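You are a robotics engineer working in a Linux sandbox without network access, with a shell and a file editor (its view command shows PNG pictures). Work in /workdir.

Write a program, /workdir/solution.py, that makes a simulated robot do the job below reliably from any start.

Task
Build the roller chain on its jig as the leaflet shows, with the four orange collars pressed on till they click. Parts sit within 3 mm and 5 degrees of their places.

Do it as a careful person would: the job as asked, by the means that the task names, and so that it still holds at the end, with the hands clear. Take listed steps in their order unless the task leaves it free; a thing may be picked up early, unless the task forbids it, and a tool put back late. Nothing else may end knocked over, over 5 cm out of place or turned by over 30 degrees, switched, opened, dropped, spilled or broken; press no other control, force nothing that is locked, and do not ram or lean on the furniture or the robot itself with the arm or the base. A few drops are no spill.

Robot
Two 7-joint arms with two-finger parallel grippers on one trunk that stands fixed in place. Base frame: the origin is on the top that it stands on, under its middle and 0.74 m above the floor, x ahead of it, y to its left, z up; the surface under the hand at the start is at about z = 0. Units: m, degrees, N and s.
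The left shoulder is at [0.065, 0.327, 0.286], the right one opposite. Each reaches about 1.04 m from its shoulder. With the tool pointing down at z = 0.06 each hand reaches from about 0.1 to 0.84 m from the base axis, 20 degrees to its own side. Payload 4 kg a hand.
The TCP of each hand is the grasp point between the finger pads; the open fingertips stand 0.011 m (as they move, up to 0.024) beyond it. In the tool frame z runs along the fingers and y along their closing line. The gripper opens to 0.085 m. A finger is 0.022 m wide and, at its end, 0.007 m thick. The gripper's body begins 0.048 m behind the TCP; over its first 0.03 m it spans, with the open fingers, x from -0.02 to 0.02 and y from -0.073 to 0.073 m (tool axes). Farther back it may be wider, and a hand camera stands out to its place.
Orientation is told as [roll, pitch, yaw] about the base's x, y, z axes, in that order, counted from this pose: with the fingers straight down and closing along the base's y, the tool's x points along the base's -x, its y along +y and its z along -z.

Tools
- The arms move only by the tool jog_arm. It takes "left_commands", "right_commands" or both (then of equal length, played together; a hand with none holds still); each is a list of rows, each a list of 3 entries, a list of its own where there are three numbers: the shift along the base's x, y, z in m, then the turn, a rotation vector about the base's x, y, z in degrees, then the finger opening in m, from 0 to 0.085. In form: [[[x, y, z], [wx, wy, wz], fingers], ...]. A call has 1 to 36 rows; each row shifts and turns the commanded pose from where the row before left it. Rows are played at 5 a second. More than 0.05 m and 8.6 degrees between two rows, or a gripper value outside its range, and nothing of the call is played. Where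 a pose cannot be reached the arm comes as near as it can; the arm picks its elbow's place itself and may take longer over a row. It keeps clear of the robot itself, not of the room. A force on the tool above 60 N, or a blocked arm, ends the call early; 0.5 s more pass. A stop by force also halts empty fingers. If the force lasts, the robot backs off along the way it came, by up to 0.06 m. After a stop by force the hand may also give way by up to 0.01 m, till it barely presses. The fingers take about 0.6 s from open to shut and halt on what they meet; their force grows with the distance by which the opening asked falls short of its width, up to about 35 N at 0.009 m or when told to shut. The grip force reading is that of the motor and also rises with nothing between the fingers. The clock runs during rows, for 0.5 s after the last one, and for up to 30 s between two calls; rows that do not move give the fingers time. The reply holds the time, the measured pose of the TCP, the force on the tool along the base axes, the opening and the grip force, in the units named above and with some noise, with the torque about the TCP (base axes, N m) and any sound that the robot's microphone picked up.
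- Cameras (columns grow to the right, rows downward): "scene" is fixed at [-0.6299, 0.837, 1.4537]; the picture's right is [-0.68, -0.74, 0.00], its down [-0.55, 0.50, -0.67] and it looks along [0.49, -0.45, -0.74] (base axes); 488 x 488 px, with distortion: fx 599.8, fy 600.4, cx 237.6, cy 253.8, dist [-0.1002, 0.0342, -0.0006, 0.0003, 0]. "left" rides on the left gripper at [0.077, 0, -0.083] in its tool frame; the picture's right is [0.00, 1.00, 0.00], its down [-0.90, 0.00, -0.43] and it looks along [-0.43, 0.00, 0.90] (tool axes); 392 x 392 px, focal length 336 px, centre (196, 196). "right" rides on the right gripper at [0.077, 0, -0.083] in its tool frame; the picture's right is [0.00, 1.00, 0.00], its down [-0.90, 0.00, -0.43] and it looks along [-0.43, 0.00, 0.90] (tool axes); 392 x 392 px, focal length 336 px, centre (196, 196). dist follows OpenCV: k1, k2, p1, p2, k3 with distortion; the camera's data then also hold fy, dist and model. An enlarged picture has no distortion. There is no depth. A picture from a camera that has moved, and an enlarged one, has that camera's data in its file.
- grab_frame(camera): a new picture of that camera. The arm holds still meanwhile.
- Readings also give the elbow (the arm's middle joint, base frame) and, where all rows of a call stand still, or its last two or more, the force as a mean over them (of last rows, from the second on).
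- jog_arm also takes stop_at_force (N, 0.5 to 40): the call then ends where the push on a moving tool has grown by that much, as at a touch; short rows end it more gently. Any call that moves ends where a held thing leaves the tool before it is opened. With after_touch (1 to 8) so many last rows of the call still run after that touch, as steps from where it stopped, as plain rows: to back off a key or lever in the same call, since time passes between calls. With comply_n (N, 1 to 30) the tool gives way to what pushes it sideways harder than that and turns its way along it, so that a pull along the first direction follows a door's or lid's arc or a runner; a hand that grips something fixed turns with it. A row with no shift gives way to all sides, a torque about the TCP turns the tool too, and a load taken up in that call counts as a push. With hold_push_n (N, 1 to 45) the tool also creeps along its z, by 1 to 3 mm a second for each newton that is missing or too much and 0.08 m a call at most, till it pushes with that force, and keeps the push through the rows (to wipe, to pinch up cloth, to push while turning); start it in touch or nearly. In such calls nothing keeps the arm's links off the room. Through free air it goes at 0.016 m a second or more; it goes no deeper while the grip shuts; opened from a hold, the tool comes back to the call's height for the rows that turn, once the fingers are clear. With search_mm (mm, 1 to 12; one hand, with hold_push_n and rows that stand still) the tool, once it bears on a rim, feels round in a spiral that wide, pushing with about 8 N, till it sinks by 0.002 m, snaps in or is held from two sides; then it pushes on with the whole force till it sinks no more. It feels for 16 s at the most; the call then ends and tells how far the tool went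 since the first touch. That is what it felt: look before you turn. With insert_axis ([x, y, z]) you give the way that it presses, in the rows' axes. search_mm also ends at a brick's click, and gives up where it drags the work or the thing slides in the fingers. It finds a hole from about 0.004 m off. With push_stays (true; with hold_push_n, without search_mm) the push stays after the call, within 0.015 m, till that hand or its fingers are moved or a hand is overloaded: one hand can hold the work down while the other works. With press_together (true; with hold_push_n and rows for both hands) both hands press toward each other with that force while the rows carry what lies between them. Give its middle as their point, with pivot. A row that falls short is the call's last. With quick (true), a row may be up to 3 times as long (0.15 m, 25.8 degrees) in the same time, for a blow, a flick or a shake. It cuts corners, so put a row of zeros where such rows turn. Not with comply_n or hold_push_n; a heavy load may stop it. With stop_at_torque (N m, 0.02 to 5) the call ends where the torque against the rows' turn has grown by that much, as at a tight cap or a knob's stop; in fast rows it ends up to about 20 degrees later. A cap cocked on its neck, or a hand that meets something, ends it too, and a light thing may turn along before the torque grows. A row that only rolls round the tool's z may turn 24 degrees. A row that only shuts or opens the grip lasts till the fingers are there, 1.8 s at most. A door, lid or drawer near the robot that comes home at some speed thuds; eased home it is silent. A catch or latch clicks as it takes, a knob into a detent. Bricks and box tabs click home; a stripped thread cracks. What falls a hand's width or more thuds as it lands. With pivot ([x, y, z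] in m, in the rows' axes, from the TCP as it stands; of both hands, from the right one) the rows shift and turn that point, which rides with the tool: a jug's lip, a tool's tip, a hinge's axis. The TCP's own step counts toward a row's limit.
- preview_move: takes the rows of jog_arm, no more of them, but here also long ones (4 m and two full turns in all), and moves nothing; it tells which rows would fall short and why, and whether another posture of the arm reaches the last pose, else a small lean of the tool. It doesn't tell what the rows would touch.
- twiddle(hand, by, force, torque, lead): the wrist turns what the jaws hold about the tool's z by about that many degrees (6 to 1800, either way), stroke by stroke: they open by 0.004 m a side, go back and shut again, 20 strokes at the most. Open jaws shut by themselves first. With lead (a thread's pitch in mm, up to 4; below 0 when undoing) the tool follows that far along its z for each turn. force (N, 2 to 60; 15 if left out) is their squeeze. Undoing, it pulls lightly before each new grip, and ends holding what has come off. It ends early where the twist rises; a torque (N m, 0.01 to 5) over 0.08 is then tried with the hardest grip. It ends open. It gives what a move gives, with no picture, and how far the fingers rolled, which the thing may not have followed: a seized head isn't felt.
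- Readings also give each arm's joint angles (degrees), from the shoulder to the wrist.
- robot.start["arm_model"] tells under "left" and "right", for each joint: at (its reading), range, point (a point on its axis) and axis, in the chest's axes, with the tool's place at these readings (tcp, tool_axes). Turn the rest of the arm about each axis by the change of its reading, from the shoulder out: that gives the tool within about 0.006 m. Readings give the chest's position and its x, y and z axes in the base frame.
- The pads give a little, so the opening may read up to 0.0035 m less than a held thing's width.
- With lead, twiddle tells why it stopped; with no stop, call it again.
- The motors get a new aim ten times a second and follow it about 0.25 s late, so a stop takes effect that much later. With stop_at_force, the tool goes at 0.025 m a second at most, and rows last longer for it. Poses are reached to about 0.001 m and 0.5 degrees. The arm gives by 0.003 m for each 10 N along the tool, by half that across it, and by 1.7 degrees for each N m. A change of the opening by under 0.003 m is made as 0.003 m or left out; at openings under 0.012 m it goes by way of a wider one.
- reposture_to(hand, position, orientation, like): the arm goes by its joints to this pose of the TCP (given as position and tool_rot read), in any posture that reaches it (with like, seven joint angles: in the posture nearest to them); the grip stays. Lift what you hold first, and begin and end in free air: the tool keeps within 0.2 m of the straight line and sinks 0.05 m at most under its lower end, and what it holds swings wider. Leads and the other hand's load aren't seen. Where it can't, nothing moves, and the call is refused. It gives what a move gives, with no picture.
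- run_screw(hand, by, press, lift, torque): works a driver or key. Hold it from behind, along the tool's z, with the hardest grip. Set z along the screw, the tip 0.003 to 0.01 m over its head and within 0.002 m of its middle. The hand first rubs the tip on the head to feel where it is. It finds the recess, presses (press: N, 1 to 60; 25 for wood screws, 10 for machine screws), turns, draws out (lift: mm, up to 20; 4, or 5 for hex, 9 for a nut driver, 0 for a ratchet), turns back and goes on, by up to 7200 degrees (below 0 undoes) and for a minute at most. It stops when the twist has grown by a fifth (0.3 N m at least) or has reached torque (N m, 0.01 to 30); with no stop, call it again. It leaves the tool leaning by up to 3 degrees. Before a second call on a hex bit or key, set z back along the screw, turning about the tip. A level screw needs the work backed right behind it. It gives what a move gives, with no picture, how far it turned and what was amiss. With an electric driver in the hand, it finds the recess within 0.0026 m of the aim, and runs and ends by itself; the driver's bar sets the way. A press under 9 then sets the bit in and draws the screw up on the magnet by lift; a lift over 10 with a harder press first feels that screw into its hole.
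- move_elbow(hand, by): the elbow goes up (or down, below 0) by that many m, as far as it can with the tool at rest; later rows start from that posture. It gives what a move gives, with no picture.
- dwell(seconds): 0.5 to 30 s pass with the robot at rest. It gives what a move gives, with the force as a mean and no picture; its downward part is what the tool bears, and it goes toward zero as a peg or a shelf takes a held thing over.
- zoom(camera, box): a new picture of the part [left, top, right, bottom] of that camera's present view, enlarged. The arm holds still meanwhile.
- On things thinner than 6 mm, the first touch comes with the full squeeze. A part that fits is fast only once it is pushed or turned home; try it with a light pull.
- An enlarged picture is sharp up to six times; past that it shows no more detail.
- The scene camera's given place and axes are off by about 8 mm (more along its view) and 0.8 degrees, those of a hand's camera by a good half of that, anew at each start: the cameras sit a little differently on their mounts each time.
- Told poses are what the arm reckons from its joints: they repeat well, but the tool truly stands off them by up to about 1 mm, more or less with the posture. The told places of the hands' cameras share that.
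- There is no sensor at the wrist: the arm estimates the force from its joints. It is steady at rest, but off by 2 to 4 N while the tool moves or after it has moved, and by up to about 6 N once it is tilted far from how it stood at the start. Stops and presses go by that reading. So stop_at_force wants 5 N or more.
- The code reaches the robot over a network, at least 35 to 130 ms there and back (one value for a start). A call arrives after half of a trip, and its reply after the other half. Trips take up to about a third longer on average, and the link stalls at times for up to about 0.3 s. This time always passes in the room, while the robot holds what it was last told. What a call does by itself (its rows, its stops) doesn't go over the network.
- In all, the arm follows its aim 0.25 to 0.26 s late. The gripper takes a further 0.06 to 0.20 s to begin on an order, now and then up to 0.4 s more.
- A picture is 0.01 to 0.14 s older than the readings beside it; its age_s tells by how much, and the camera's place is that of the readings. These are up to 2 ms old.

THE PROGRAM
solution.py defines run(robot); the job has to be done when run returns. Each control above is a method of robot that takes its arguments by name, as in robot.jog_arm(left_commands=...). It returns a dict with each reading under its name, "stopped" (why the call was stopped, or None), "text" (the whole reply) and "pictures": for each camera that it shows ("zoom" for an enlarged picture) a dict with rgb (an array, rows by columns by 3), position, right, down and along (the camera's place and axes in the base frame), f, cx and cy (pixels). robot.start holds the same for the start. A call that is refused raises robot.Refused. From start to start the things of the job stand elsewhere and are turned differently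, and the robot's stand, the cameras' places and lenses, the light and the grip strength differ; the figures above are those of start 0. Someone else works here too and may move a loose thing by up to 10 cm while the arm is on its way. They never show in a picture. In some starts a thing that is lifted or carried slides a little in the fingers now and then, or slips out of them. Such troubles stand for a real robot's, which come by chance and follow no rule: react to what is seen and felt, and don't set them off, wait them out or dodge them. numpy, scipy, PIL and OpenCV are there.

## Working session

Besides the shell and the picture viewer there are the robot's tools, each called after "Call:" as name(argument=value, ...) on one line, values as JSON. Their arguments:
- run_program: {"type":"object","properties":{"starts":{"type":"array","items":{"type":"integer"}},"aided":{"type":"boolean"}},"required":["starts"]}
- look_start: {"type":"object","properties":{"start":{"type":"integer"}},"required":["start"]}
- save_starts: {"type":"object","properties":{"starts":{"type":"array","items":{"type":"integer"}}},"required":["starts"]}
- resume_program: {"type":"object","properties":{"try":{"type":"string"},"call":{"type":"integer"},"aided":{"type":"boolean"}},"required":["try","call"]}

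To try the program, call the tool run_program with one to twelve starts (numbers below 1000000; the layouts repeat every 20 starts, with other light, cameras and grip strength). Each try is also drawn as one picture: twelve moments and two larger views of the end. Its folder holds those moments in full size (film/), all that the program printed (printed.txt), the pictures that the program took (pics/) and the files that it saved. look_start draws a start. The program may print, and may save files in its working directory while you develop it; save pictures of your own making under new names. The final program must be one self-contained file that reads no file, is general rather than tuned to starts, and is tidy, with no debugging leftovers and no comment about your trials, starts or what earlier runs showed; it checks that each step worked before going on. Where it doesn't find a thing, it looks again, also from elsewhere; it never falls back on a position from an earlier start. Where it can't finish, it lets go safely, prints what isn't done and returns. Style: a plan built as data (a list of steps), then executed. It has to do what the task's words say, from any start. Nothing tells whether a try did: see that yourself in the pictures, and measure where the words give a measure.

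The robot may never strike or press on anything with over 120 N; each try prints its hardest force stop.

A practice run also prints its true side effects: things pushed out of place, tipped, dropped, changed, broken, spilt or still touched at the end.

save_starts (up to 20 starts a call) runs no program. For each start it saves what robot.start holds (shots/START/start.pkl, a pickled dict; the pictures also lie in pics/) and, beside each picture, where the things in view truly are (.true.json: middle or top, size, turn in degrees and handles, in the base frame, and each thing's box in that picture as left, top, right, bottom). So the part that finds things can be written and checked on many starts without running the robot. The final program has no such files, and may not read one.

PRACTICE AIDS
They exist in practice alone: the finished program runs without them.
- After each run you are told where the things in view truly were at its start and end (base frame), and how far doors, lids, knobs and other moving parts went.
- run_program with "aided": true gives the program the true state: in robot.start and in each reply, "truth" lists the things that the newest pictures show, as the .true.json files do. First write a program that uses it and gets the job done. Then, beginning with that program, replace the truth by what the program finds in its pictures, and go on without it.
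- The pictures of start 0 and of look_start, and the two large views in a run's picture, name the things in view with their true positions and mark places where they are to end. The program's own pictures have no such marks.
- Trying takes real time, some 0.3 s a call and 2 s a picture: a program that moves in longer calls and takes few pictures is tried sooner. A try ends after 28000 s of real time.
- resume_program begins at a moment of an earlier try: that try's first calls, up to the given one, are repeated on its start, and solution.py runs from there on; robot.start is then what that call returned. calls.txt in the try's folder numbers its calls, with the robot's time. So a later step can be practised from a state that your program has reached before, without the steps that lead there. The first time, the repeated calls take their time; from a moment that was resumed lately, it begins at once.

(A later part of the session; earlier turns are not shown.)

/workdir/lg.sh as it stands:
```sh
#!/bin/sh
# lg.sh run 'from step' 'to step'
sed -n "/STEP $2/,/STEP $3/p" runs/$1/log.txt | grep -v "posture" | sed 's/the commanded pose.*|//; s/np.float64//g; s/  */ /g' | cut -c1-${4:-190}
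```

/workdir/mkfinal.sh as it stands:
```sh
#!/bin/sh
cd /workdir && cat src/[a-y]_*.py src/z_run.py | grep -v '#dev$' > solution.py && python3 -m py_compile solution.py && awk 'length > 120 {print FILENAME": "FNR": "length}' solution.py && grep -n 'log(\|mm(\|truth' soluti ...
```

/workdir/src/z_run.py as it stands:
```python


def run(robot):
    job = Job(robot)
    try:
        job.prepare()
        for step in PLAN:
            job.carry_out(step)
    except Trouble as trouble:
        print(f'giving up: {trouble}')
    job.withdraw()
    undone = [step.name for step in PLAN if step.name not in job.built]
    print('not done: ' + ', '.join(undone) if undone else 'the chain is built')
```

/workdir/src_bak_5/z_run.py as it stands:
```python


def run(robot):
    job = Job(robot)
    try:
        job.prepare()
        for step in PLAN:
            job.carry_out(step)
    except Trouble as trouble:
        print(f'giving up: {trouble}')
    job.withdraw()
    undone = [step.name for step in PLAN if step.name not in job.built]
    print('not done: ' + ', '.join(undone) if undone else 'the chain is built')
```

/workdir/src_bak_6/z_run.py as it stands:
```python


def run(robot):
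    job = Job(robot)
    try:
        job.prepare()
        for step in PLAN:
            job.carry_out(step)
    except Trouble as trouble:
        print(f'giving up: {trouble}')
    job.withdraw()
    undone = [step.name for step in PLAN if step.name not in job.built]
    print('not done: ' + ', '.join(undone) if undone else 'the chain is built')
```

```bash
cd /workdir && cat src/e_arm.py src/f_job.py
```

```text
# ---------------------------------------------------------------- arms

SHOULDERS = {'left': np.array([0.06, 0.33, 0.286]), 'right': np.array([0.06, -0.33, 0.286])}
OUTWARD = {'left': 1, 'right': -1}
UPPER_ARM, FOREARM, HAND = 0.4208, 0.3144, 0.3095
NEAREST, FARTHEST = 0.252, 0.715
BORDERLINE = 100  # the cost of a pose just beyond a limit: it is not planned for, but will do if it comes about
FINGERS_DOWN = np.diag([-1.0, 1.0, -1.0])
WIDE_OPEN = 0.085
HAND_POINTS = np.array([[0, 0.06, -0.06], [0, -0.06, -0.06], [0.085, 0, -0.085], [0, 0, -0.15], [0, 0, -HAND]])


class Aim(namedtuple('Aim', 'position yaw lean roll', defaults=(0.0, 0.0))):
    """A tool pose. The lean is about the closing line; if it is positive the camera is on the high side."""

    @classmethod
    def of(cls, pose):
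        turned = pose.R @ FINGERS_DOWN
        return cls(pose.t, pose.yaw + 180, -math.degrees(math.asin(turned[2, 0])), heading(turned[2, :0:-1]))

    @property
    def pose(self):
        return Pose(self.position, turn('z', self.yaw) @ turn('y', self.lean) @ turn('x', self.roll) @ FINGERS_DOWN)

    def shifted(self, by):
        return self._replace(position=self.position + by)

    def raised(self, by):
        return self.shifted(by * UP)

    def at_height(self, z):
        return self.raised(z - self.position[2])


def wrist_offset(side, pose):
    return pose.t - HAND * pose.R[:, 2] - SHOULDERS[side]


def joint_angles(side, pose):
    """The posture with the elbow straight up that reaches a tool pose."""
    wrist = wrist_offset(side, pose)
    span = np.linalg.norm(wrist)

    def corner(a, b, across):
        return math.degrees(math.acos(max(-1, min(1, (a * a + b * b - across * across) / (2 * a * b)))))

    elbow = 180 - corner(UPPER_ARM, FOREARM, span)
    shoulder = 90 - math.degrees(math.asin(wrist[2] / span)) - corner(UPPER_ARM, span, FOREARM)
    rest = (turn('z', heading(wrist)) @ turn('y', shoulder + elbow)).T @ pose.R @ turn('z', 180)
    sign = OUTWARD[side]
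    return [-sign * heading(wrist), shoulder, 0.0, elbow, sign * heading(rest[:, 2]),
            Pose(R=rest).tilt, sign * heading((-rest[2, 0], rest[2, 1]))]


def in_range(side, aim):
    """Whether the arm can pass through a pose with its elbow up and without flipping its wrist."""
    span, joints = np.linalg.norm(wrist_offset(side, aim.pose)), joint_angles(side, aim.pose)
    return span < FARTHEST + 0.01 and abs(joints[4]) < 113 and 9 < joints[5] < 116


def strain(side, aim):
    """How awkward a pose is for an arm, in the same measure as degrees of lean; infinite if out of reach."""
    pose = aim.pose
    wrist = wrist_offset(side, pose)
    span = np.linalg.norm(wrist)
    if not NEAREST - 0.01 <= span <= FARTHEST + 0.01:
        return math.inf
    joints = joint_angles(side, pose)
    points, own = pose(HAND_POINTS), SHOULDERS[side]
    over_mast = own + wrist * max(0, min(1, -own[1] / (wrist[1] or 1e-9)))
    margins = [(min(apart(p, own) for p in points) - 0.072) / 0.03,
               (min(apart(p, own * (1, -1, 1)) for p in points) - 0.16) / 0.04,
               (min(apart(p, (0, 0)) for p in [*points, over_mast]) - 0.10) / 0.04,
               (span - NEAREST) / 0.025, (FARTHEST - span) / 0.05, (108 - abs(joints[0])) / 10,
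               (110 - abs(joints[4])) / 15, (joints[5] - 12) / 15, (114 - joints[5]) / 10, (160 - abs(joints[6])) / 35]
    if min(margins) < -0.15:
        return math.inf
    return 8 * sum(max(0, 1 - margin) ** 2 for margin in margins) + BORDERLINE * (min(margins) < 0)


class Arm:
    """One arm with its gripper and camera. Both arms share the newest readings."""

    def __init__(self, robot, readings, side):
        self.robot, self.readings, self.side = robot, readings, side
        self.grip = WIDE_OPEN
        self.mount = Pose()
        self.clicked = self.fell_short = False
        self.aim, self.trust = self.measured, 1

    def read(self, name):
        return self.readings[f'{self.side}_{name}']

    @property
    def measured(self):
        roll, lean, yaw = self.read('tool_rot')
        return Aim(np.array(self.read('position')), yaw, lean, roll)

    @property
    def flipped(self):
        """Whether the wrist is bent the other way than usual."""
        return self.read('joint angles')[5] < 0

    @property
    def twisted(self):
        """Whether the upper arm has rolled far round or the wrist has flipped."""
        return abs(self.read('joint angles')[2]) > 90 or self.flipped

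    def miss(self, aim):
        """How far the tool is from an aim; a degree counts as a millimetre."""
        shift, twist = difference(self.measured.pose, aim.pose)
        return max(np.linalg.norm(shift), np.linalg.norm(twist) * MM)

    def unwound(self, aim, last_joint=None):
        """The same pose, with a yaw that counts whole turns the way the last joint does."""
        if last_joint is None:
            last_joint = joint_angles(self.side, aim.pose)[6]
        rough = heading(wrist_offset(self.side, aim.pose)) - 180 - OUTWARD[self.side] * last_joint
        return aim._replace(yaw=rough + wrap(aim.yaw - rough))

    def path(self, goals, step, swing=7.5):
        """Aims through the goals, bent round the zone that is too near the shoulder and the last joint's stop."""
        aims = [self.unwound(self.aim, None if self.flipped else self.read('joint angles')[6])]
        for goal in goals:
            start, goal = aims[-1], self.unwound(goal)
            distance = np.linalg.norm(goal.position - start.position)
            count = math.ceil(max(distance / step, math.dist(start[1:], goal[1:]) / swing) - 1e-6)
            for share in np.arange(1, count) / count:
                aim = Aim(*(a + share * (b - a) for a, b in zip(start, goal)))
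                if apart(start.position, goal.position) > 0.02 or abs(goal.yaw - start.yaw) > 20:
                    wrist = wrist_offset(self.side, aim.pose)
                    lacking = math.sqrt(max(0, NEAREST ** 2 - wrist[2] ** 2)) - math.hypot(*wrist[:2])
                    aim = aim.shifted(max(0, lacking) * level(heading(wrist)))
                    aim = aim._replace(yaw=np.clip(aim.yaw, heading(wrist) - 355, heading(wrist) - 5))
                aims.append(aim)
            aims += [goal] * (count > 0)
        return aims[1:]

    def rows(self, aims, rest=0):
        rows, last = [], self.aim.pose
        for aim in aims:
            shift, twist = difference(last, aim.pose)
            parts = 1 + int(max(np.linalg.norm(shift) / 0.048, np.linalg.norm(twist) / 8.4))
            rows += [[(shift / parts).tolist(), (twist / parts).tolist(), self.grip]] * parts
            last = aim.pose
        return rows + [[[0, 0, 0], [0, 0, 0], self.grip]] * rest

    def call(self, control, **arguments):
        try:
            reply = getattr(self.robot, control)(**arguments)
        except self.robot.Refused as refusal:
            raise Trouble(f'{control} was refused: {refusal}') from None
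        self.readings.update((key, value) for key, value in reply.items() if key != 'pictures')
        self.clicked |= 'snap' in reply['text']
        return reply

    def follow(self, aims, rest=3, **options):
        """Plays the aims and rests for so many rows; returns the reply of the call that ended the move."""
        rows = self.rows(aims, rest)
        for first in range(0, len(rows), 36):
            reply = self.call('jog_arm', **{f'{self.side}_commands': rows[first:first + 36]}, **options)
            self.fell_short = 'out of reach' in reply['text']
            if reply['stopped'] or self.fell_short:
                self.aim, self.trust = self.measured, 1
                return reply
        self.aim = aims[-1] if aims else self.aim
        return reply

    def go(self, *goals, step=0.03, within=2.5 * MM):
        """Moves freely through the goals and makes sure that the tool has come to the last.

        Rows add up on the robot's own commanded pose, which is not told; each arrival refines what it is taken to be.
        """
        for _ in range(3):
            reply = self.follow(self.path(goals, step))
            if reply['stopped']:
                raise Trouble(f'the {self.side} arm was stopped: {reply["stopped"]}')
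            miss = self.miss(goals[-1])
            self.trust = min(self.trust + 1, 5) if miss < 2 * MM else 1
            twist = np.concatenate(difference(self.aim.pose, self.measured.pose)) * np.repeat((1, math.radians(1)), 3)
            self.aim = Aim.of(self.aim.pose.nudged(twist / self.trust, np.eye(3)))
            if miss < within:
                return
            log('   miss', mm(miss), self.measured, goals[-1], self.read('joint angles'))  #dev
            if miss > 0.03 and len(goals) > 1:
                break
            goals = goals[-1:]
        raise Unreached(f'the {self.side} arm does not reach its place')

    def reposture(self, aim):
        self.call('reposture_to', hand=self.side, position=aim.position.tolist(),
                  orientation=[aim.roll, aim.lean, wrap(aim.yaw)], like=joint_angles(self.side, aim.pose))
        self.aim, self.trust = self.measured, 1

    def lift_elbow(self):
        """Brings the elbow back up if it has swung aside on the way."""
        slope = math.radians(joint_angles(self.side, self.aim.pose)[1])
        sag = SHOULDERS[self.side][2] + UPPER_ARM * math.cos(slope) - self.read('elbow')[2]
        log('     posture', self.aim, np.round(self.read('joint angles')), np.round(joint_angles(self.side, self.aim.pose)), 'sag', round(sag, 3))  #dev
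        if sag > 0.03:
            aim = self.aim
            self.call('move_elbow', hand=self.side, by=float(sag))
            log('     ELBOW', self.measured, np.round(self.read('joint angles')), self.read('elbow'))  #dev
            self.go(aim, within=3 * MM)

        self.grip = float(opening)
        return self.follow([], rest=3)

    def sight(self, aim):
        return Sight(aim.pose, self.mount, self.read('opening'))

    def picture(self, left=0, top=0, side=PIXELS):
        """A new view of a square part of what the camera sees."""
        if side == PIXELS:
            picture = self.call('grab_frame', camera=self.side)['pictures'][self.side]
        else:
            picture = self.call('zoom', camera=self.side, box=[left, top, left + side, top + side])['pictures']['zoom']
        return View(picture, self.mount, self.read('position'), self.read('opening'))

    def look_at(self, bodies, margin):
        """A new view, enlarged to hold the bodies with a margin round them."""
        sight = self.sight(self.measured)
        pixels, depth = sight.project(np.vstack([body.pose(body.shape.skin) for body in bodies]))
        border = FOCAL * margin / depth[:, None].clip(0.03)
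        low, high = (pixels - border).min(0).clip(0, PIXELS), (pixels + border).max(0).clip(0, PIXELS)
        side = int(np.clip((high - low).max(), 72, PIXELS))
        return self.picture(*(int(v) for v in np.clip((low + high - side) / 2, 0, PIXELS - side)), side)

    def quarters(self):
        """Four enlarged, overlapping views that cover all that the camera sees."""
        return [self.picture(left, top, 232) for left in (0, PIXELS - 232) for top in (0, PIXELS - 232)]


# ---------------------------------------------------------------- the bench

HIGH = 0.34
PARKS = {side: Aim(np.array([0.33, sign * 0.58, HIGH]), -120 if sign > 0 else -210) for side, sign in OUTWARD.items()}
SURVEYS = [[('right', 0.33, 0.0), ('right', 0.33, -0.3), ('left', 0.33, 0.3), ('left', 0.33, 0.6)],
           [('right', 0.25, 0.1), ('right', 0.25, -0.15), ('right', 0.25, -0.45), ('right', 0.48, -0.4),
            ('right', 0.48, -0.1), ('left', 0.25, 0.45), ('left', 0.22, 0.7), ('left', 0.48, 0.55),
            ('left', 0.48, 0.25)]]


def camera_aims(place):
    """The tool poses with the camera at a place and looking down."""
    aims = [Aim.of(Aim(np.zeros(3), yaw, lean).pose) for yaw in range(0, 360, 30) for lean in (25.5, 15, 5)]
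    return [aim.shifted(place - aim.pose(CAMERA_ON_TOOL.t)) for aim in aims]


class Bench:
    """The two arms and what is known of the things round them."""

    def __init__(self, robot):
        readings = dict(robot.start)
        self.arms = {side: Arm(robot, readings, side) for side in SHOULDERS}
        self.arm = self.jig = self.ground = self.held = None
        self.stand, self.holders, self.loose = [], [], []
        self.built = {}

    @property
    def known(self):
        """The loose parts and all that is on the jig."""
        return [*self.loose, *self.built.values()]

    @property
    def fixed(self):
        """All that is in the way of the hand, but for the loose parts."""
        return [*self.stand, *self.holders, Body(JIG_BAR, self.jig), *self.built.values()]

    @property
    def ceiling(self):
        """The height above which the hand and its load pass over all parts."""
        if not self.stand:
            return HIGH - 0.03
        return max([0.066] + [height_range(part)[1] for part in self.known]) + 0.018

    def from_jig(self, place):
        return outside(self.jig.inverse()(place)[:2], JIG_BAR.blocks[0])

    def load(self, tool):
        """The held part, if any, as it is with the tool at that pose."""
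        return [Part(self.held.kind, tool * self.held.pose)] if self.held else []

    def carried(self, aim):
        return [hand(aim.pose, self.arm.read('opening')), *self.load(aim.pose)]

    def above(self, aim, z):
        """The aim, raised as far as it takes for the hand and its load to be above that height."""
        return aim.raised(max(0, z - min(height_range(body)[0] for body in self.carried(aim))))

    # ---- moving about

    def use(self, side):
        """Makes an arm the working one; the other goes out of its way."""
        if self.arm and self.arm.side != side:
            self.travel(PARKS[self.arm.side])
        self.arm = self.arms[side]

    def routes(self, goal):
        """Ways to a goal, the most direct first: straight or by lanes in front of the stand, then over it."""
        for z, lanes in ((self.ceiling, (0.30, 0.26, 0.22)), (HIGH - 0.03, ())):
            ends = [self.above(aim, z) for aim in (self.arm.aim, goal)]
            for start, end in (ends, [self.above(aim._replace(lean=0, roll=0), z) for aim in ends]):
                yield [ends[0], start, end, ends[1]]
                for lane in lanes:
                    ways = [aim.shifted((min(0, lane - aim.position[0]), 0, 0)) for aim in (start, end)]
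                    for way in (ways[:1], ways[1:], ways):
                        yield [ends[0], start, *way, end, ends[1]]

    def route(self, goal):
        """The first way that keeps clear of the stand and within the arm's range, or else the nearest to that."""
        def room(aims):
            return min(clearance(body, self.stand) for aim in aims for body in self.carried(aim))

        wanted = min(0.025, room([self.above(aim, self.ceiling) for aim in (self.arm.aim, goal)]) - 0.002)
        best, least = None, math.inf
        for route in self.routes(goal):
            aims = self.arm.path(route, 0.03) or route
            faults = sum(not in_range(self.arm.side, aim) for aim in aims)
            if faults < least:
                faults += 10 * max(0, wanted - room(aims)) / MM
                if faults < least:
                    best, least = route, faults
        if least or len(self.arm.path(best, 0.03)) != len(self.arm.path(next(self.routes(goal)), 0.03)): log('   route', len(best), 'faults', least, mm(wanted), best[1:-1])  #dev
        return best

    def straighten(self):
        """Gives the working arm its usual posture, if it can: it rises and goes by its joints to a place on high."""
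        arm, park = self.arm, PARKS[self.arm.side]
        log('   STRAIGHTEN', arm.read('joint angles'))  #dev
        arm.follow([arm.aim.at_height(HIGH + 0.03)])
        for swing in (0, 30, -60):
            if arm.fell_short and arm.aim.position[2] < HIGH:
                upright = self.above(Aim(arm.aim.position, arm.aim.yaw + swing), self.ceiling)
                arm.follow([upright, upright.at_height(HIGH + 0.03)])
        if arm.measured.position[2] > HIGH - 0.1:
            for goal in (park, park._replace(position=park.position * (1.2, 0.4, 1.3))):
                with contextlib.suppress(Trouble):
                    return arm.reposture(goal)

    def travel(self, goal):
        """Takes the working hand to a goal, over the parts and round the stand."""
        def cross():
            self.arm.go(*self.route(goal), goal, step=0.03 if self.held else 0.045, within=3 * MM)

        if not self.held and self.arm.twisted:
            self.straighten()
        with contextlib.suppress(Unreached):
            cross()
        if self.arm.flipped or self.arm.miss(goal) >= 3 * MM:
            self.straighten()
            cross()
        self.arm.lift_elbow()

    # ---- looking

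    def vantage(self, aim, parts):
        """A place near the aim from which the camera has the parts in full sight."""
        aim = self.above(aim, self.ceiling)
        shifts = [turn('z', aim.yaw) @ (x, y, z) for z in (0, 0.03)
                  for x, y in ((0, 0), (0.03, 0), (-0.03, 0), (0.06, 0), (-0.06, 0), (0, 0.055), (0, -0.055))]
        aims = [aim] + [option for option in map(aim.shifted, shifts[1:]) if strain(self.arm.side, option) < 12
                        and clearance(self.carried(option)[0], self.stand) > 0.015]
        counts = np.array([[len(self.arm.sight(option).outline(part, self.load(option.pose))[0]) for part in parts]
                           for option in aims])
        shares = (counts / counts.max(0).clip(1)).min(1)
        detours = np.array([math.dist(option.position, aim.position) for option in aims])
        return aims[np.argmax(shares - 2 * detours)]

    def awkwardness(self, side, aim):
        """The cost of a pose to look down from."""
        return strain(side, aim) - 0.3 * aim.lean + 0.005 * abs(wrap(aim.yaw - self.arms[side].aim.yaw))

    def survey(self, stops):
        """Enlarged views from high over the stops, each with the side that took it."""
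        views = []
        for side, x, y in stops:
            self.use(side)
            self.arm.grip = WIDE_OPEN
            self.travel(min(camera_aims(np.array([x, y, HIGH + 0.115])),
                            key=lambda aim: self.awkwardness(side, aim) + 3 * abs(level(aim.yaw)[0])))
            views += [(side, view) for view in self.arm.quarters()]
        return views

    def hover(self, target, eyes):
        """Brings a camera to the easiest of the eyes, each (cost, place), with the target in full sight."""
        options = [(cost + self.awkwardness(side, aim) + 6 * (side != self.arm.side), side, aim)
                   for cost, eye in eyes for aim in camera_aims(eye) for side in self.arms]
        for cost, side, aim in sorted(options, key=lambda option: option[0]):
            sight = Sight(aim.pose, Pose(), WIDE_OPEN)
            if (cost < math.inf and sight.clear(target + ring(40, 0)).all()
                    and sight.clear(target + ring(8, 0), self.stand).any()
                    and clearance(hand(aim.pose, WIDE_OPEN), self.stand) > 0.015):
                self.use(side)
                self.arm.grip = WIDE_OPEN
                return self.travel(self.above(aim, self.ceiling))
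        raise Trouble('no camera can be brought over the place')

    def look_down(self, target, height):
        """Brings a camera so high over a target, or a little aside if that is much easier."""
        shifts = [np.zeros(3)] + [reach * level(yaw) for reach in (0.05, 0.1) for yaw in range(0, 360, 60)]
        self.hover(target, [(140 * np.linalg.norm(shift), target + height * UP + shift) for shift in shifts])

    def floors(self, place, low):
        """The heights at which a stray part may have come to rest."""
        return np.array(low + ((32, 46, 60) if self.from_jig(place) < 0.05 else ())) * MM

    def examine(self, glimpse):
        """Looks at a glimpsed part from close by and from two sides, and notes it if it is real."""
        self.look_down(glimpse.middle, 0.21)
        first = self.arm.look_at([glimpse], 0.035)
        readings = identify(first, glimpse, self.floors(glimpse.middle, (0, 9, 18)), self.known)
        log('   identify', mm(glimpse.middle), [(round(s, 2), round(p.pose.tilt), mm(p.middle)) for s, p in readings[:3]])  #dev
        parts = [part for score, part in readings[:3] if score > 0.4]
        if not parts:
            return
        part = parts[0]
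        along = heading(part.pose.R[:, 2]) if part.lying else part.pose.yaw + 90
        eyes = [(6 * abs(level(yaw)[1]), first.camera.t + 0.08 * level(along + yaw)) for yaw in range(0, 360, 45)]
        self.hover(part.middle, eyes)
        score, part = triangulate([first, self.arm.look_at([part], 0.02)], parts, self.known)
        if part: log('   triangulate', round(score, 2), mm(part.middle), round(part.pose.tilt), 'foot', mm(part.foot), truth_of(part))  #dev
        if score > 0.5 and clearance(part, [Body(JIG_BAR, self.jig)]) > -4 * MM:
            rest = min((0, *part.kind.rests), key=lambda z: abs(z - part.foot))
            self.loose.append(part.resting_on(rest) if abs(rest - part.foot) < 2.5 * MM else part)

    def lacking(self, kind):
        """How many more parts of a kind the plan needs than are known."""
        needed = sum(step.kind is kind and step.name not in self.built for step in PLAN)
        return needed - sum(part.kind is kind for part in self.loose)

    def search(self, kind, place):
        """Looks for missing parts: first from over their likeliest place, then from high over the whole bench."""
        def nearby():
            self.look_down(here, 0.3)
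            return self.arm.quarters()

        def from_stop(stop):
            return [view for _, view in self.survey([stop])]

        here = place * (1, 1, 0)
        stops = sorted(itertools.chain(*SURVEYS), key=lambda stop: apart(stop[1:], here))
        for look in [nearby] + [functools.partial(from_stop, stop) for stop in stops]:
            if self.lacking(kind) <= 0:
                return
            with self.noting_trouble(f'looking for the {kind.name}'):
                views = look()
                parts = glimpses(views, kind, self.floors(here, (4, 16)), self.known, self.stand)
                log('  search', kind.name, [(mm(p.middle), round(p.pose.tilt)) for p in parts[:4]], round(time.process_time()))  #dev
                for glimpse in parts[:3]:
                    if self.lacking(kind) > 0:
                        with self.noting_trouble(f'looking at the {kind.name}'):
                            self.examine(glimpse)

    # ---- getting ready

    def back_off(self):
        """Takes the hand straight up."""
        self.arm.follow(self.arm.path([self.above(self.arm.aim, self.ceiling)], 0.006))

    @contextlib.contextmanager
    def noting_trouble(self, doing):
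        """Prints a trouble, backs off and lets the work go on."""
        try:
            yield
        except Trouble as trouble:
            print(f'{doing}: {trouble}')
            log('  RETRY', doing, trouble)  #dev
            self.back_off()
            if isinstance(trouble, Unreached):
                self.straighten()

    def calibrate(self):
        """Measures how the working camera sits on its hand, by looking at the jig's ends from several sides."""
        arm, across = self.arm, self.jig.yaw % 180 + 90

        def usable(station, wishes):
            post = Part(POST, self.jig * Pose((math.copysign(0.125, station), 0, JIG_TOP)))
            aims = [Aim(self.jig((station, 0, z)), across + yaw, lean) for yaw, lean, z in wishes]
            return [(aim, station) for aim in aims if strain(arm.side, aim) < 8
                    and arm.sight(aim).clear(post.pose(post.shape.corners)).all()
                    and clearance(hand(aim.pose, WIDE_OPEN), self.stand) > 0.02]

        turns = [(yaw, 0, 0.105) for yaw in range(0, 360, 60)]
        near = max((0.1, -0.1), key=lambda station: len(usable(station, turns))
                   - apart(self.jig((station, 0, 0)), SHOULDERS[arm.side]))
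        stops = usable(near, turns) + usable(near, [(yaw, -15, 0.1) for yaw in (90, 270, 0)])[:1]
        stops += usable(near, [(yaw, lean, 0.22) for lean in (20, 0) for yaw in (270, 90, 0)])[:1]
        stops.sort(key=lambda stop: arm.unwound(stop[0]).yaw)
        far = [(yaw, lean, 0.105) for lean in (0, 15, -15) for yaw in (270, 90, 0, 315, 45)]
        stops += (usable(-near, far) + usable(-0.6 * near, far))[:2]
        views = []
        for aim, station in stops:
            with self.noting_trouble('looking at the jig'):
                self.travel(aim)
                end = self.jig((math.copysign(0.1, station), 0, 0))
                views.append(arm.look_at([part for part in jig_parts(self.jig).values()
                                          if apart(part.pose.t, end) < 0.03], 0.014))
        mount, jig, scores = fit_mount(views, self.jig)
        log('mount', arm.side, mm(mount.t), Rotation.from_matrix(mount.R).as_rotvec(degrees=True), 'jig', mm(jig.t), round(jig.yaw, 2), np.round(scores, 2))  #dev
        if sum(score > 0.5 for score in scores) < max(2, len(scores) / 2):
            raise Trouble(f'the {arm.side} camera does not show the jig clearly')
        arm.mount, self.jig = mount, jig

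    def prepare(self):
        """Finds the stand, the jig and the parts, and calibrates both cameras."""
        for arm in self.arms.values():
            arm.go(arm.aim.at_height(HIGH + 0.03), step=0.045, within=0.02)
        for side, arm in self.arms.items():
            arm.reposture(PARKS[side])
        sighted = []
        for stops in SURVEYS:
            sighted += self.survey(stops)
            views = [view for _, view in sighted]
            self.stand, self.jig = find_stand(views), find_jig(views)
            if self.stand and self.jig:
                break
        else:
            raise Trouble("the jig or the leaflet's stand is nowhere to be seen")
        log('jig', mm(self.jig.t), self.jig.yaw, 'stand', mm(self.stand[1].pose.t), self.stand[1].pose.yaw)  #dev
        for side in ('right', 'left'):
            self.use(side)
            self.calibrate()
        for side, view in sighted:
            view.set_mount(self.arms[side].mount)
        self.stand, self.ground = find_stand(views) or self.stand, Ground(views)
        self.jig = self.jig.shifted(-self.jig.t[2] * UP)
        self.built = jig_parts(self.jig)
        for score, part in laid_out(views, self.stand):
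            if not any(overlap(part, other) for other in self.known):
                self.loose.append(part)
                log('   found', part.kind.name, mm(part.pose.t), round(part.pose.yaw), round(score, 2), truth_of(part))  #dev
        self.holders = find_holders(self.loose)
        for kind in PARTS:
            places = [part.middle for part in self.loose if part.kind is kind]
            self.search(kind, np.mean(places or [self.jig.t], axis=0))
```

Call:
resume_program(try="031_start62", call=498, aided=true)

```text
start 62: the program ran to its end; ended at 1496 s after 55 calls; force stops 0; side effects: none; picture: runs/032_start62/film.png
truly, at the start (base frame, m): chain jig middle [0.27, 0.22, 0.019], turned -90.0 degrees; chain pin middle [0.307, 0.615, 0.034], turned -115.0 degrees; chain pin middle [0.285, 0.567, 0.034], turned -45.0 degrees; chain pin middle [0.262, 0.52, 0.034], turned 25.0 degrees; chain pin middle [0.24, 0.473, 0.034], turned 95.0 degrees; carrier peg middle [0.343, 0.55, 0.04], turned 65.0 degrees; carrier peg middle [0.313, 0.487, 0.04], turned 65.0 degrees; outer plate middle [0.14, -0.083, 0.022], turned -59.0 degrees; outer plate middle [0.197, -0.18, 0.022], turned -59.0 degrees; outer plate middle [0.192, -0.053, 0.022], turned -59.0 degrees; outer plate middle [0.249, -0.149, 0.022], turned -59.0 degrees; inner link middle [0.349, -0.039, 0.015], turned -95.0 degrees; inner link middle [0.366, -0.154, 0.015], turned -106.0 degrees; inner link middle [0.466, -0.113, 0.015], turned -88.0 degrees; snap collar middle [0.257, 0.638, 0.015], turned 65.0 degrees; snap collar middle [0.235, 0.591, 0.015], turned 65.0 degrees
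truly, at the end (base frame, m): chain jig middle [0.27, 0.22, 0.019], turned -90.0 degrees; carrier peg middle [0.27, 0.295, 0.075], turned 80.0 degrees; carrier peg middle [0.27, 0.145, 0.075], turned -51.0 degrees; outer plate middle [0.27, 0.27, 0.059], turned 90.0 degrees; outer plate middle [0.27, 0.17, 0.059], turned -90.0 degrees; outer plate middle [0.27, 0.27, 0.025], turned 90.0 degrees; outer plate middle [0.27, 0.17, 0.025], turned -90.0 degrees; inner link middle [0.27, 0.32, 0.042], turned 90.0 degrees; inner link middle [0.27, 0.12, 0.042], turned -90.0 degrees; inner link middle [0.27, 0.22, 0.042], turned 90.0 degrees; snap collar middle [0.27, 0.245, 0.067], turned 73.0 degrees; snap collar middle [0.27, 0.295, 0.067], turned 6.0 degrees; snap collar middle [0.27, 0.195, 0.067], turned 53.0 degrees; snap collar middle [0.27, 0.145, 0.067], turned 113.0 degrees; pin board middle [0.273, 0.544, 0.018], turned -115.0 degrees; setting ring middle [0.39, -0.49, 0.009], turned -90.0 degrees
DONE
```

```bash
cd /workdir && ./lg.sh 032_start62 '' xxx 200 | head -80; cat runs/032_start62/printed.txt
```

```text
[c0 v0 0.0] STEP peg 4 1
[c5 v4 1269.9] search peg [([325.1, 281.2, 7.8], 91), ([287.4, 287.5, 66.0], 91), ([336.7, 292.7, 34.9], 97), ([257.6, 309.7, 38.4], 93)] 14
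[c7 v5 1283.8] identify [325.1, 281.2, 7.8] [((0.82), 90, [325.0, 281.1, 6.8]), ((0.82), 90, [325.0, 281.1, 6.8]), ((0.51), 172, [321.0, 291.9, 73.5])]
[c9 v6 1300.5] triangulate 0.81 [325.1, 281.2, 7.1] 90 foot -0.1 err[0.1, 0.2, -0.9] tilt 90
[c9 v6 1300.5] grasp 406.8 right <[331.9, 270.0, 25.0] y-58.8 l54.0 r0.0> tilt 90 [0.0, 0.0, 31.0] 15.0 24.0 142
[c12 v7 1342.0] pinpoint [325.1, 282.6, 7.6] tilt 90 0.84 err[0.1, 1.6, -0.4] tilt 90
[c14 v8 1344.6] pinpoint [325.6, 282.0, 7.6] tilt 90 0.84 err[0.6, 1.0, -0.4] tilt 90
[c15 v8 1347.7] at [0.3, 0.4, 0.3] [332.5, 270.8, 25.3]
[c16 v8 1349.1] gripped 14.7 34.9 [0.4, -3.1, 0.5]
[c17 v8 1351.2] seating inf None
[c18 v9 1351.2] held 0.72 111 moved [-0.1, 0.8, 0.1] [ 1.1 0.1 -0.8] blend 0.0 err[0.5, 0.2, 0.1] tilt 90
[c18 v9 1351.2] clearing 96.6 <[423.1, 24.5, 34.1] y150.0 l40.0 r0.0> 107 tilt 104 175
[c18 v9 1351.2] route 4 faults 0.0 25.0 [<[332.6, 270.8, 165.3] y-58.4 l0.0 r0.0>, <[423.1, 24.5, 165.3] y150.0 l0.0 r0.0>]
[c21 v9 1393.6] ELBOW <[423.4, 25.2, 153.6] y149.8 l39.8 r-0.2> [ 75. 40. 13. 95. 39. 57. -120.] [0.1351, -0.0709, 0.6089]
[c24 v9 1400.4] put [0.3, 1.3, -0.1] err[-0.7, -0.6, 0.2] tilt 104
[c28 v10 1406.0] identify [430.3, 21.4, 13.2] [((0.76), 91, [428.1, 23.4, 7.0]), ((0.76), 91, [428.1, 23.4, 7.0]), ((0.43), 7, [443.0, 16.0, 32.1])]
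[c30 v11 1416.4] triangulate 0.79 [428.1, 23.3, 7.5] 90 foot 0.2 err[0.1, 0.3, 0.5] tilt 90
[c30 v11 1416.4] grasp 58.1 right <[451.0, 10.8, 25.0] y-28.7 l54.0 r0.0> tilt 90 [0.0, 0.0, 41.0] 15.0 37.0 209
[c30 v11 1416.4] route 4 faults 0.0 10.7 [<[466.0, 1.3, 140.2] y150.0 l0.0 r0.0>, <[451.0, 10.8, 134.5] y-28.7 l0.0 r0.0>]
[c33 v11 1452.3] ELBOW <[450.5, 11.8, 134.9] y-28.7 l54.0 r0.1> [ 13. 65. -17. 56. -26. 95. 132.] [0.431, -0.2491, 0.4668]
[c35 v12 1453.4] pinpoint [427.8, 24.1, 7.4] tilt 91 0.77 err[-0.2, 1.1, 0.4] tilt 90
[c37 v13 1456.0] pinpoint [428.6, 23.7, 7.7] tilt 91 0.85 err[0.6, 0.7, 0.7] tilt 90
[c38 v13 1459.0] at [0.2, 0.9, -0.1] [451.5, 11.2, 25.1]
[c39 v13 1460.6] gripped 14.7 34.7 [-1.3, -2.1, 0.8]
[c40 v13 1462.7] seating 27.7 <[272.5, 127.6, 100.5] y102.2 l-36.7 r0.1>
[c40 v13 1462.7] route 4 faults 31.956265946344423 25.0 [<[451.4, 11.4, 144.2] y-28.7 l54.0 r0.0>, <[272.5, 127.6, 171.5] y102.2 l-36.7 r0.1>]
[c43 v13 1476.3] ELBOW <[273.6, 127.4, 171.4] y102.2 l-36.8 r0.0> [ 64. 26. 22. 117. -73. 42. -64.] [0.148, -0.165, 0.663]
[c45 v14 1477.4] held 0.76 109 moved [0.0, 1.4, -0.0] [ 0. -0.4 -0. ] blend 0.4 err[-0.7, 1.6, 0.4] tilt 1
[c46 v15 1477.4] support collar 4 0.9 160 [73.9, -0.1, 71.7] 0.1
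[c48 v16 1480.0] held 0.75 110 moved [0.0, -0.1, -0.0] [ 0. 0. -0.] blend 0.5 err[0.4, 1.9, 1.0] tilt 0
[c49 v16 1481.9] start [0.3, 0.1, 26.4] [0.2, -1.4, 0.7]
[c50 v16 1486.0] end [0.2, -0.1, 0.7] [-1.2, -0.4, 0.3] [-0.05, -0.12, -0.09] 14.7 False
[c54 v17 1490.7] inspect 0.88 110 [0.2, 0.0, 0.4] 0.2 0.0 err[-0.2, 1.2, -0.2] tilt 0
[c54 v17 1490.7] DONE
DONE
```

Call:
resume_program(try="031_start76", call=317, aided=true)

```text
start 76: the program ran to its end; ended at 835 s after 34 calls; force stops 0; side effects: none; picture: runs/033_start76/film.png
truly, at the start (base frame, m): chain jig middle [0.27, 0.32, 0.019], turned -90.0 degrees; chain pin middle [0.307, 0.725, 0.034], turned -62.0 degrees; chain pin middle [0.332, 0.68, 0.034], turned 8.0 degrees; chain pin middle [0.356, 0.634, 0.034], turned 78.0 degrees; chain pin middle [0.381, 0.588, 0.034], turned 148.0 degrees; carrier peg middle [0.38, 0.716, 0.04], turned 118.0 degrees; carrier peg middle [0.413, 0.654, 0.04], turned 118.0 degrees; outer plate middle [0.186, 0.073, 0.022], turned -124.0 degrees; outer plate middle [0.124, -0.02, 0.022], turned -124.0 degrees; outer plate middle [0.236, 0.04, 0.022], turned -124.0 degrees; outer plate middle [0.174, -0.053, 0.022], turned -124.0 degrees; inner link middle [0.466, 0.119, 0.015], turned -105.0 degrees; inner link middle [0.388, -0.042, 0.015], turned -126.0 degrees; inner link middle [0.403, 0.071, 0.015], turned -82.0 degrees; snap collar middle [0.259, 0.699, 0.015], turned 118.0 degrees; snap collar middle [0.283, 0.654, 0.015], turned 118.0 degrees
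truly, at the end (base frame, m): chain jig middle [0.27, 0.32, 0.019], turned -90.0 degrees; chain pin middle [0.27, 0.345, 0.042], turned -65.0 degrees; chain pin middle [0.27, 0.245, 0.042], turned -88.0 degrees; chain pin middle [0.27, 0.295, 0.042], turned 73.0 degrees; chain pin middle [0.27, 0.395, 0.042], turned 163.0 degrees; carrier peg middle [0.38, 0.716, 0.04], turned 118.0 degrees; carrier peg middle [0.413, 0.654, 0.04], turned 118.0 degrees; outer plate middle [0.27, 0.27, 0.059], turned -90.0 degrees; outer plate middle [0.271, 0.37, 0.059], turned 90.0 degrees; outer plate middle [0.27, 0.27, 0.025], turned -90.0 degrees; outer plate middle [0.27, 0.37, 0.025], turned -90.0 degrees; inner link middle [0.27, 0.42, 0.042], turned -90.0 degrees; inner link middle [0.27, 0.22, 0.042], turned -90.0 degrees; inner link middle [0.27, 0.32, 0.042], turned -90.0 degrees; snap collar middle [0.259, 0.699, 0.015], turned 118.0 degrees; snap collar middle [0.283, 0.654, 0.015], turned 118.0 degrees
DONE
```

```bash
cd /workdir && ./lg.sh 033_start76 '' xxx 200 | head -50; cat runs/033_start76/printed.txt
```

```text
[c0 v0 0.0] STEP upper plate 3-4 1
[c2 v0 734.3] ELBOW <[260.2, 280.5, 191.1] y90.2 l25.6 r-0.1> [-91. 9. -73. 136. -21. 51. 122.] [0.0491, 0.3879, 0.7027]
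[c7 v4 735.5] search outer plate [([237.0, 140.3, 15.1], 9), ([291.4, 259.5, 61.7], 1), ([220.2, 163.6, 11.1], 6), ([292.3, 282.4, 61.5], 1)] 46
[c9 v4 770.1] ELBOW <[253.5, 169.4, 117.0] y60.1 l25.5 r0.1> [-12. 22. -27. 136. -27. 34. 130.] [0.2081, 0.3668, 0.678]
[c11 v5 771.3] identify [237.0, 140.3, 15.1] [((0.96), 10, [237.5, 140.8, 16.2]), ((0.96), 10, [237.5, 140.8, 16.1]), ((0.55), 87, [237.9, 115.7, 59.7])]
[c13 v6 782.0] triangulate 0.97 [237.5, 140.7, 16.3] 10 foot 7.8 err[0.5, 0.7, -0.7] tilt 10
[c13 v6 782.0] grasp 25.9 left <[236.2, 137.1, 34.5] y70.6 l-12.0 r0.0> tilt 10 [0.0, 0.0, 2.0] 28.0 44.0 69
[c15 v7 798.6] pinpoint [237.3, 140.5, 16.5] tilt 10 0.96 err[0.3, 0.5, -0.5] tilt 10
[c17 v8 800.6] pinpoint [237.5, 140.5, 16.7] tilt 10 0.94 err[0.5, 0.5, -0.3] tilt 10
[c18 v8 803.9] at [-0.1, 0.2, -0.0] [236.2, 136.9, 34.7]
[c19 v8 805.7] gripped 28.0 32.8 [-0.8, 1.0, -0.3]
[c20 v8 808.0] seating 18.2 <[271.6, 370.5, 77.6] y-89.7 l-2.4 r-3.2>
[c22 v8 817.2] ELBOW <[324.8, 371.8, 107.5] y-89.6 l-2.7 r-3.3> [ 17. 20. 36. 133. -22. 37. -55.] [0.1999, 0.294, 0.6811]
[c24 v9 818.4] held 0.93 124 moved [-0.4, -0.1, 0.3] [ 0.3 -0.4 -0.3] blend 0.2 err[0.3, -0.3, -0.2] tilt 1
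[c25 v10 818.4] support pin 3 0.9 108 [24.8, 0.3, 65.8] 0.2
[c25 v10 818.4] support pin 4 0.9 108 [74.7, 0.4, 65.9] 0.3
[c27 v11 821.6] held 0.93 124 moved [-0.0, 0.0, 0.0] [ 0.1 -0.1 -0. ] blend 0.2 err[0.4, 0.1, -0.7] tilt 1
[c28 v11 823.5] start [0.5, -0.5, 11.8] [2.0, 0.5, -0.6]
[c29 v11 826.8] end [0.2, -0.1, 0.2] [0.3, -0.2, -1.3] [0.01, 0.07, -0.08] 28.0 False
[c33 v12 831.6] inspect 0.95 115 [0.5, -0.5, -0.6] 0.8 0.1 err[-0.9, -0.3, 0.3] tilt 0
[c33 v12 831.6] DONE
DONE
```

Call:
resume_program(try="031_start79", call=650, aided=true)

```text
start 79: the program ran to its end; ended at 2607 s after 54 calls; force stops 0; side effects: none; picture: runs/034_start79/film.png
truly, at the start (base frame, m): chain jig middle [0.27, 0.32, 0.019], turned -90.0 degrees; chain pin middle [0.208, 0.718, 0.034], turned -75.0 degrees; chain pin middle [0.222, 0.668, 0.034], turned -5.0 degrees; chain pin middle [0.236, 0.618, 0.034], turned 65.0 degrees; chain pin middle [0.25, 0.568, 0.034], turned 135.0 degrees; carrier peg middle [0.278, 0.693, 0.04], turned 105.0 degrees; carrier peg middle [0.296, 0.625, 0.04], turned 105.0 degrees; outer plate middle [0.198, 0.041, 0.022], turned -112.0 degrees; outer plate middle [0.254, 0.019, 0.022], turned -112.0 degrees; outer plate middle [0.213, -0.085, 0.022], turned -112.0 degrees; inner link middle [0.437, 0.154, 0.015], turned -98.0 degrees; inner link middle [0.365, -0.105, 0.015], turned -121.0 degrees; inner link middle [0.36, 0.045, 0.015], turned -119.0 degrees; snap collar middle [0.155, 0.704, 0.015], turned 105.0 degrees; snap collar middle [0.169, 0.654, 0.015], turned 105.0 degrees; snap collar middle [0.183, 0.604, 0.015], turned 105.0 degrees
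truly, at the end (base frame, m): chain jig middle [0.27, 0.32, 0.019], turned -90.0 degrees; chain pin middle [0.27, 0.295, 0.042], turned 165.0 degrees; chain pin middle [0.27, 0.395, 0.042], turned -142.0 degrees; chain pin middle [0.27, 0.345, 0.042], turned 101.0 degrees; carrier peg middle [0.27, 0.395, 0.075], turned 17.0 degrees; carrier peg middle [0.27, 0.245, 0.075], turned 106.0 degrees; outer plate middle [0.27, 0.27, 0.025], turned -90.0 degrees; outer plate middle [0.27, 0.37, 0.059], turned 90.0 degrees; outer plate middle [0.27, 0.37, 0.025], turned 90.0 degrees; outer plate middle [0.27, 0.27, 0.059], turned 90.0 degrees; inner link middle [0.27, 0.42, 0.042], turned 90.0 degrees; inner link middle [0.27, 0.22, 0.042], turned -90.0 degrees; inner link middle [0.27, 0.32, 0.042], turned 90.0 degrees; snap collar middle [0.27, 0.245, 0.067], turned 1.0 degrees; snap collar middle [0.27, 0.395, 0.067], turned -162.0 degrees; snap collar middle [0.27, 0.295, 0.067], turned 67.0 degrees
DONE
```

```bash
cd /workdir && ./lg.sh 034_start79 '' xxx 200 | head -60; cat runs/034_start79/printed.txt; ./mkfinal.sh
```

```text
[c0 v0 0.0] STEP peg 4 3
[c5 v4 2382.3] search peg [([218.5, 296.9, 7.5], 90), ([211.8, 276.0, 5.5], 92)] 8
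[c7 v5 2396.4] identify [218.5, 296.9, 7.5] [((0.74), 90, [218.4, 297.5, 7.4]), ((0.73), 90, [218.4, 297.5, 7.2]), ((0.47), 168, [213.2, 281.4, 29.3])]
[c9 v6 2415.3] triangulate 0.79 [218.3, 297.6, 8.1] 90 foot 0.9 err[0.3, 0.6, 0.1] tilt 90
[c9 v6 2415.3] grasp 259.3 right <[211.5, 299.7, 23.2] y162.6 l-6.0 r0.0> tilt 90 [0.0, 0.0, 41.0] 53.0 75.0 75
[c10 v6 2451.0] STRAIGHTEN [75.3, -20.6, 98.8, 93.3, 20.4, 83.8, -8.0]
[c14 v7 2464.3] pinpoint [218.3, 297.4, 7.3] tilt 90 0.75 err[0.3, 0.4, -0.7] tilt 90
[c16 v8 2467.1] pinpoint [217.9, 297.4, 7.1] tilt 91 0.66 err[-0.1, 0.4, -0.9] tilt 90
[c17 v8 2470.0] at [0.1, -0.3, -0.2] [211.2, 299.5, 22.9]
[c18 v8 2471.7] gripped 52.8 23.4 [-1.0, 1.6, 1.1]
[c19 v8 2473.9] seating inf None
[c20 v9 2473.9] held 0.84 117 moved [-0.4, 0.5, -0.1] [-1. 0.1 0.1] blend 0.0 err[-0.6, 0.2, -0.8] tilt 89
[c20 v9 2473.9] clearing 60.7 <[482.9, 36.2, 22.8] y-150.0 l0.0 r0.0> 224 tilt 89 110
[c22 v9 2510.5] ELBOW <[483.1, 35.6, 140.5] y-150.1 l0.1 r0.1> [ 31. 44. -18. 76. 14. 63. -21.] [0.3099, -0.1859, 0.5919]
[c25 v9 2517.5] put [0.6, -1.1, -0.7] err[-0.3, -1.1, -0.8] tilt 89
[c29 v10 2524.2] identify [490.7, 38.9, 7.2] [((0.75), 91, [489.6, 39.0, 6.8]), ((0.75), 91, [489.6, 39.0, 6.8]), ((0.5), 172, [499.7, 26.8, 42.8])]
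[c31 v11 2535.8] triangulate 0.65 [490.0, 39.2, 7.1] 90 foot -0.2 err[0.0, 0.2, -0.9] tilt 90
[c31 v11 2535.8] grasp 57.4 right <[503.3, 16.7, 25.0] y-59.4 l54.0 r0.0> tilt 90 [0.0, 0.0, 41.0] 15.0 37.0 140
[c31 v11 2535.8] route 4 faults 0.0 25.0 [<[422.4, 113.2, 141.3] y-180.0 l0.0 r0.0>, <[503.3, 16.7, 134.5] y-59.4 l0.0 r0.0>]
[c33 v11 2565.4] ELBOW <[504.2, 15.9, 134.2] y-59.4 l53.8 r-0.2> [ 6. 57. -14. 74. -42. 73. 127.] [0.4111, -0.2988, 0.5161]
[c35 v12 2566.7] pinpoint [490.0, 39.4, 6.7] tilt 91 0.74 err[-0.0, 0.4, -1.3] tilt 90
[c37 v13 2569.4] pinpoint [489.8, 39.1, 6.7] tilt 90 0.82 err[-0.2, 0.1, -1.3] tilt 90
[c38 v13 2572.6] at [0.7, -0.2, -0.5] [502.8, 16.5, 24.2]
[c39 v13 2574.2] gripped 14.8 31.1 [-1.7, -0.5, 1.4]
[c40 v13 2576.4] seating 28.9 <[278.7, 380.2, 101.3] y122.9 l-36.7 r0.2>
[c42 v13 2586.0] ELBOW <[279.5, 380.8, 173.8] y122.9 l-36.8 r0.3> [ 67. 56. 19. 54. -56. 65. -93.] [0.1989, -0.0101, 0.5211]
[c44 v14 2587.2] held 0.77 115 moved [0.1, 0.9, -0.0] [ 0.6 -1. -0.4] blend 0.4 err[-0.4, 0.2, -0.0] tilt 1
[c45 v15 2587.2] support collar 4 0.89 160 [74.8, -0.4, 71.4] 0.2
[c47 v16 2590.1] held 0.81 115 moved [-0.0, 0.0, -0.0] [ 0. -0. -0.] blend 0.3 err[-0.5, 0.2, -0.7] tilt 1
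[c48 v16 2592.2] start [0.0, 0.5, 27.5] [-3.0, 1.5, 1.5]
[c49 v16 2596.4] end [0.1, 0.8, 0.4] [-4.5, 1.3, 1.1] [-0.29, -0.29, 0.09] 14.8 False
[c53 v17 2601.3] inspect 0.87 88 [-0.3, 0.7, -0.6] 0.6 0.0 err[0.5, -0.2, -0.2] tilt 0
[c53 v17 2601.3] DONE
DONE
1980 solution.py
built final
```

```bash
cd /workdir && for d in runs/030_*; do echo $d $(ls -l --time-style=+%H:%M $d/pics | sed -n 2p | awk '{print $6}') $(stat -c %y $d/film.png | cut -c12-16) $(wc -l < $d/calls.txt); done; diff solution.py solution_clean_030.py | grep -c '^[<>]'; tail -30 solution.py
```

```text
runs/030_start80 00:00 00:00 392
runs/030_start81 00:00 00:00 391
runs/030_start82 00:00 00:00 386
runs/030_start83 00:00 00:00 383
runs/030_start84 00:00 00:00 385
runs/030_start85 00:00 00:00 408
runs/030_start86 00:00 00:00 399
runs/030_start87 00:00 00:00 383
runs/030_start88 00:00 00:00 378
runs/030_start89 00:00 00:00 383
52
        """Does a step, with a new try after each trouble and after each change of grip."""
        self.tried, self.offered, self.searches = [], False, 0
        for _ in range(TRIES):
            with self.noting_trouble(step.name):
                self.advance(step)
            if step.name in self.built:
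                return
        raise Trouble(f'{step.name} could not be put in place')

    def withdraw(self):
        """Puts down what the hand may still hold and takes the hand away."""
        if self.held:
            with contextlib.suppress(Trouble), self.noting_trouble('putting down'):
                self.put_down(next(step for step in PLAN if step.name not in self.built))
        if self.arm:
            with contextlib.suppress(Trouble), self.noting_trouble('withdrawing'):
                self.travel(PARKS[self.arm.side])


def run(robot):
    job = Job(robot)
    try:
        job.prepare()
        for step in PLAN:
            job.carry_out(step)
    except Trouble as trouble:
        print(f'giving up: {trouble}')
    job.withdraw()
    undone = [step.name for step in PLAN if step.name not in job.built]
    print('not done: ' + ', '.join(undone) if undone else 'the chain is built')
```

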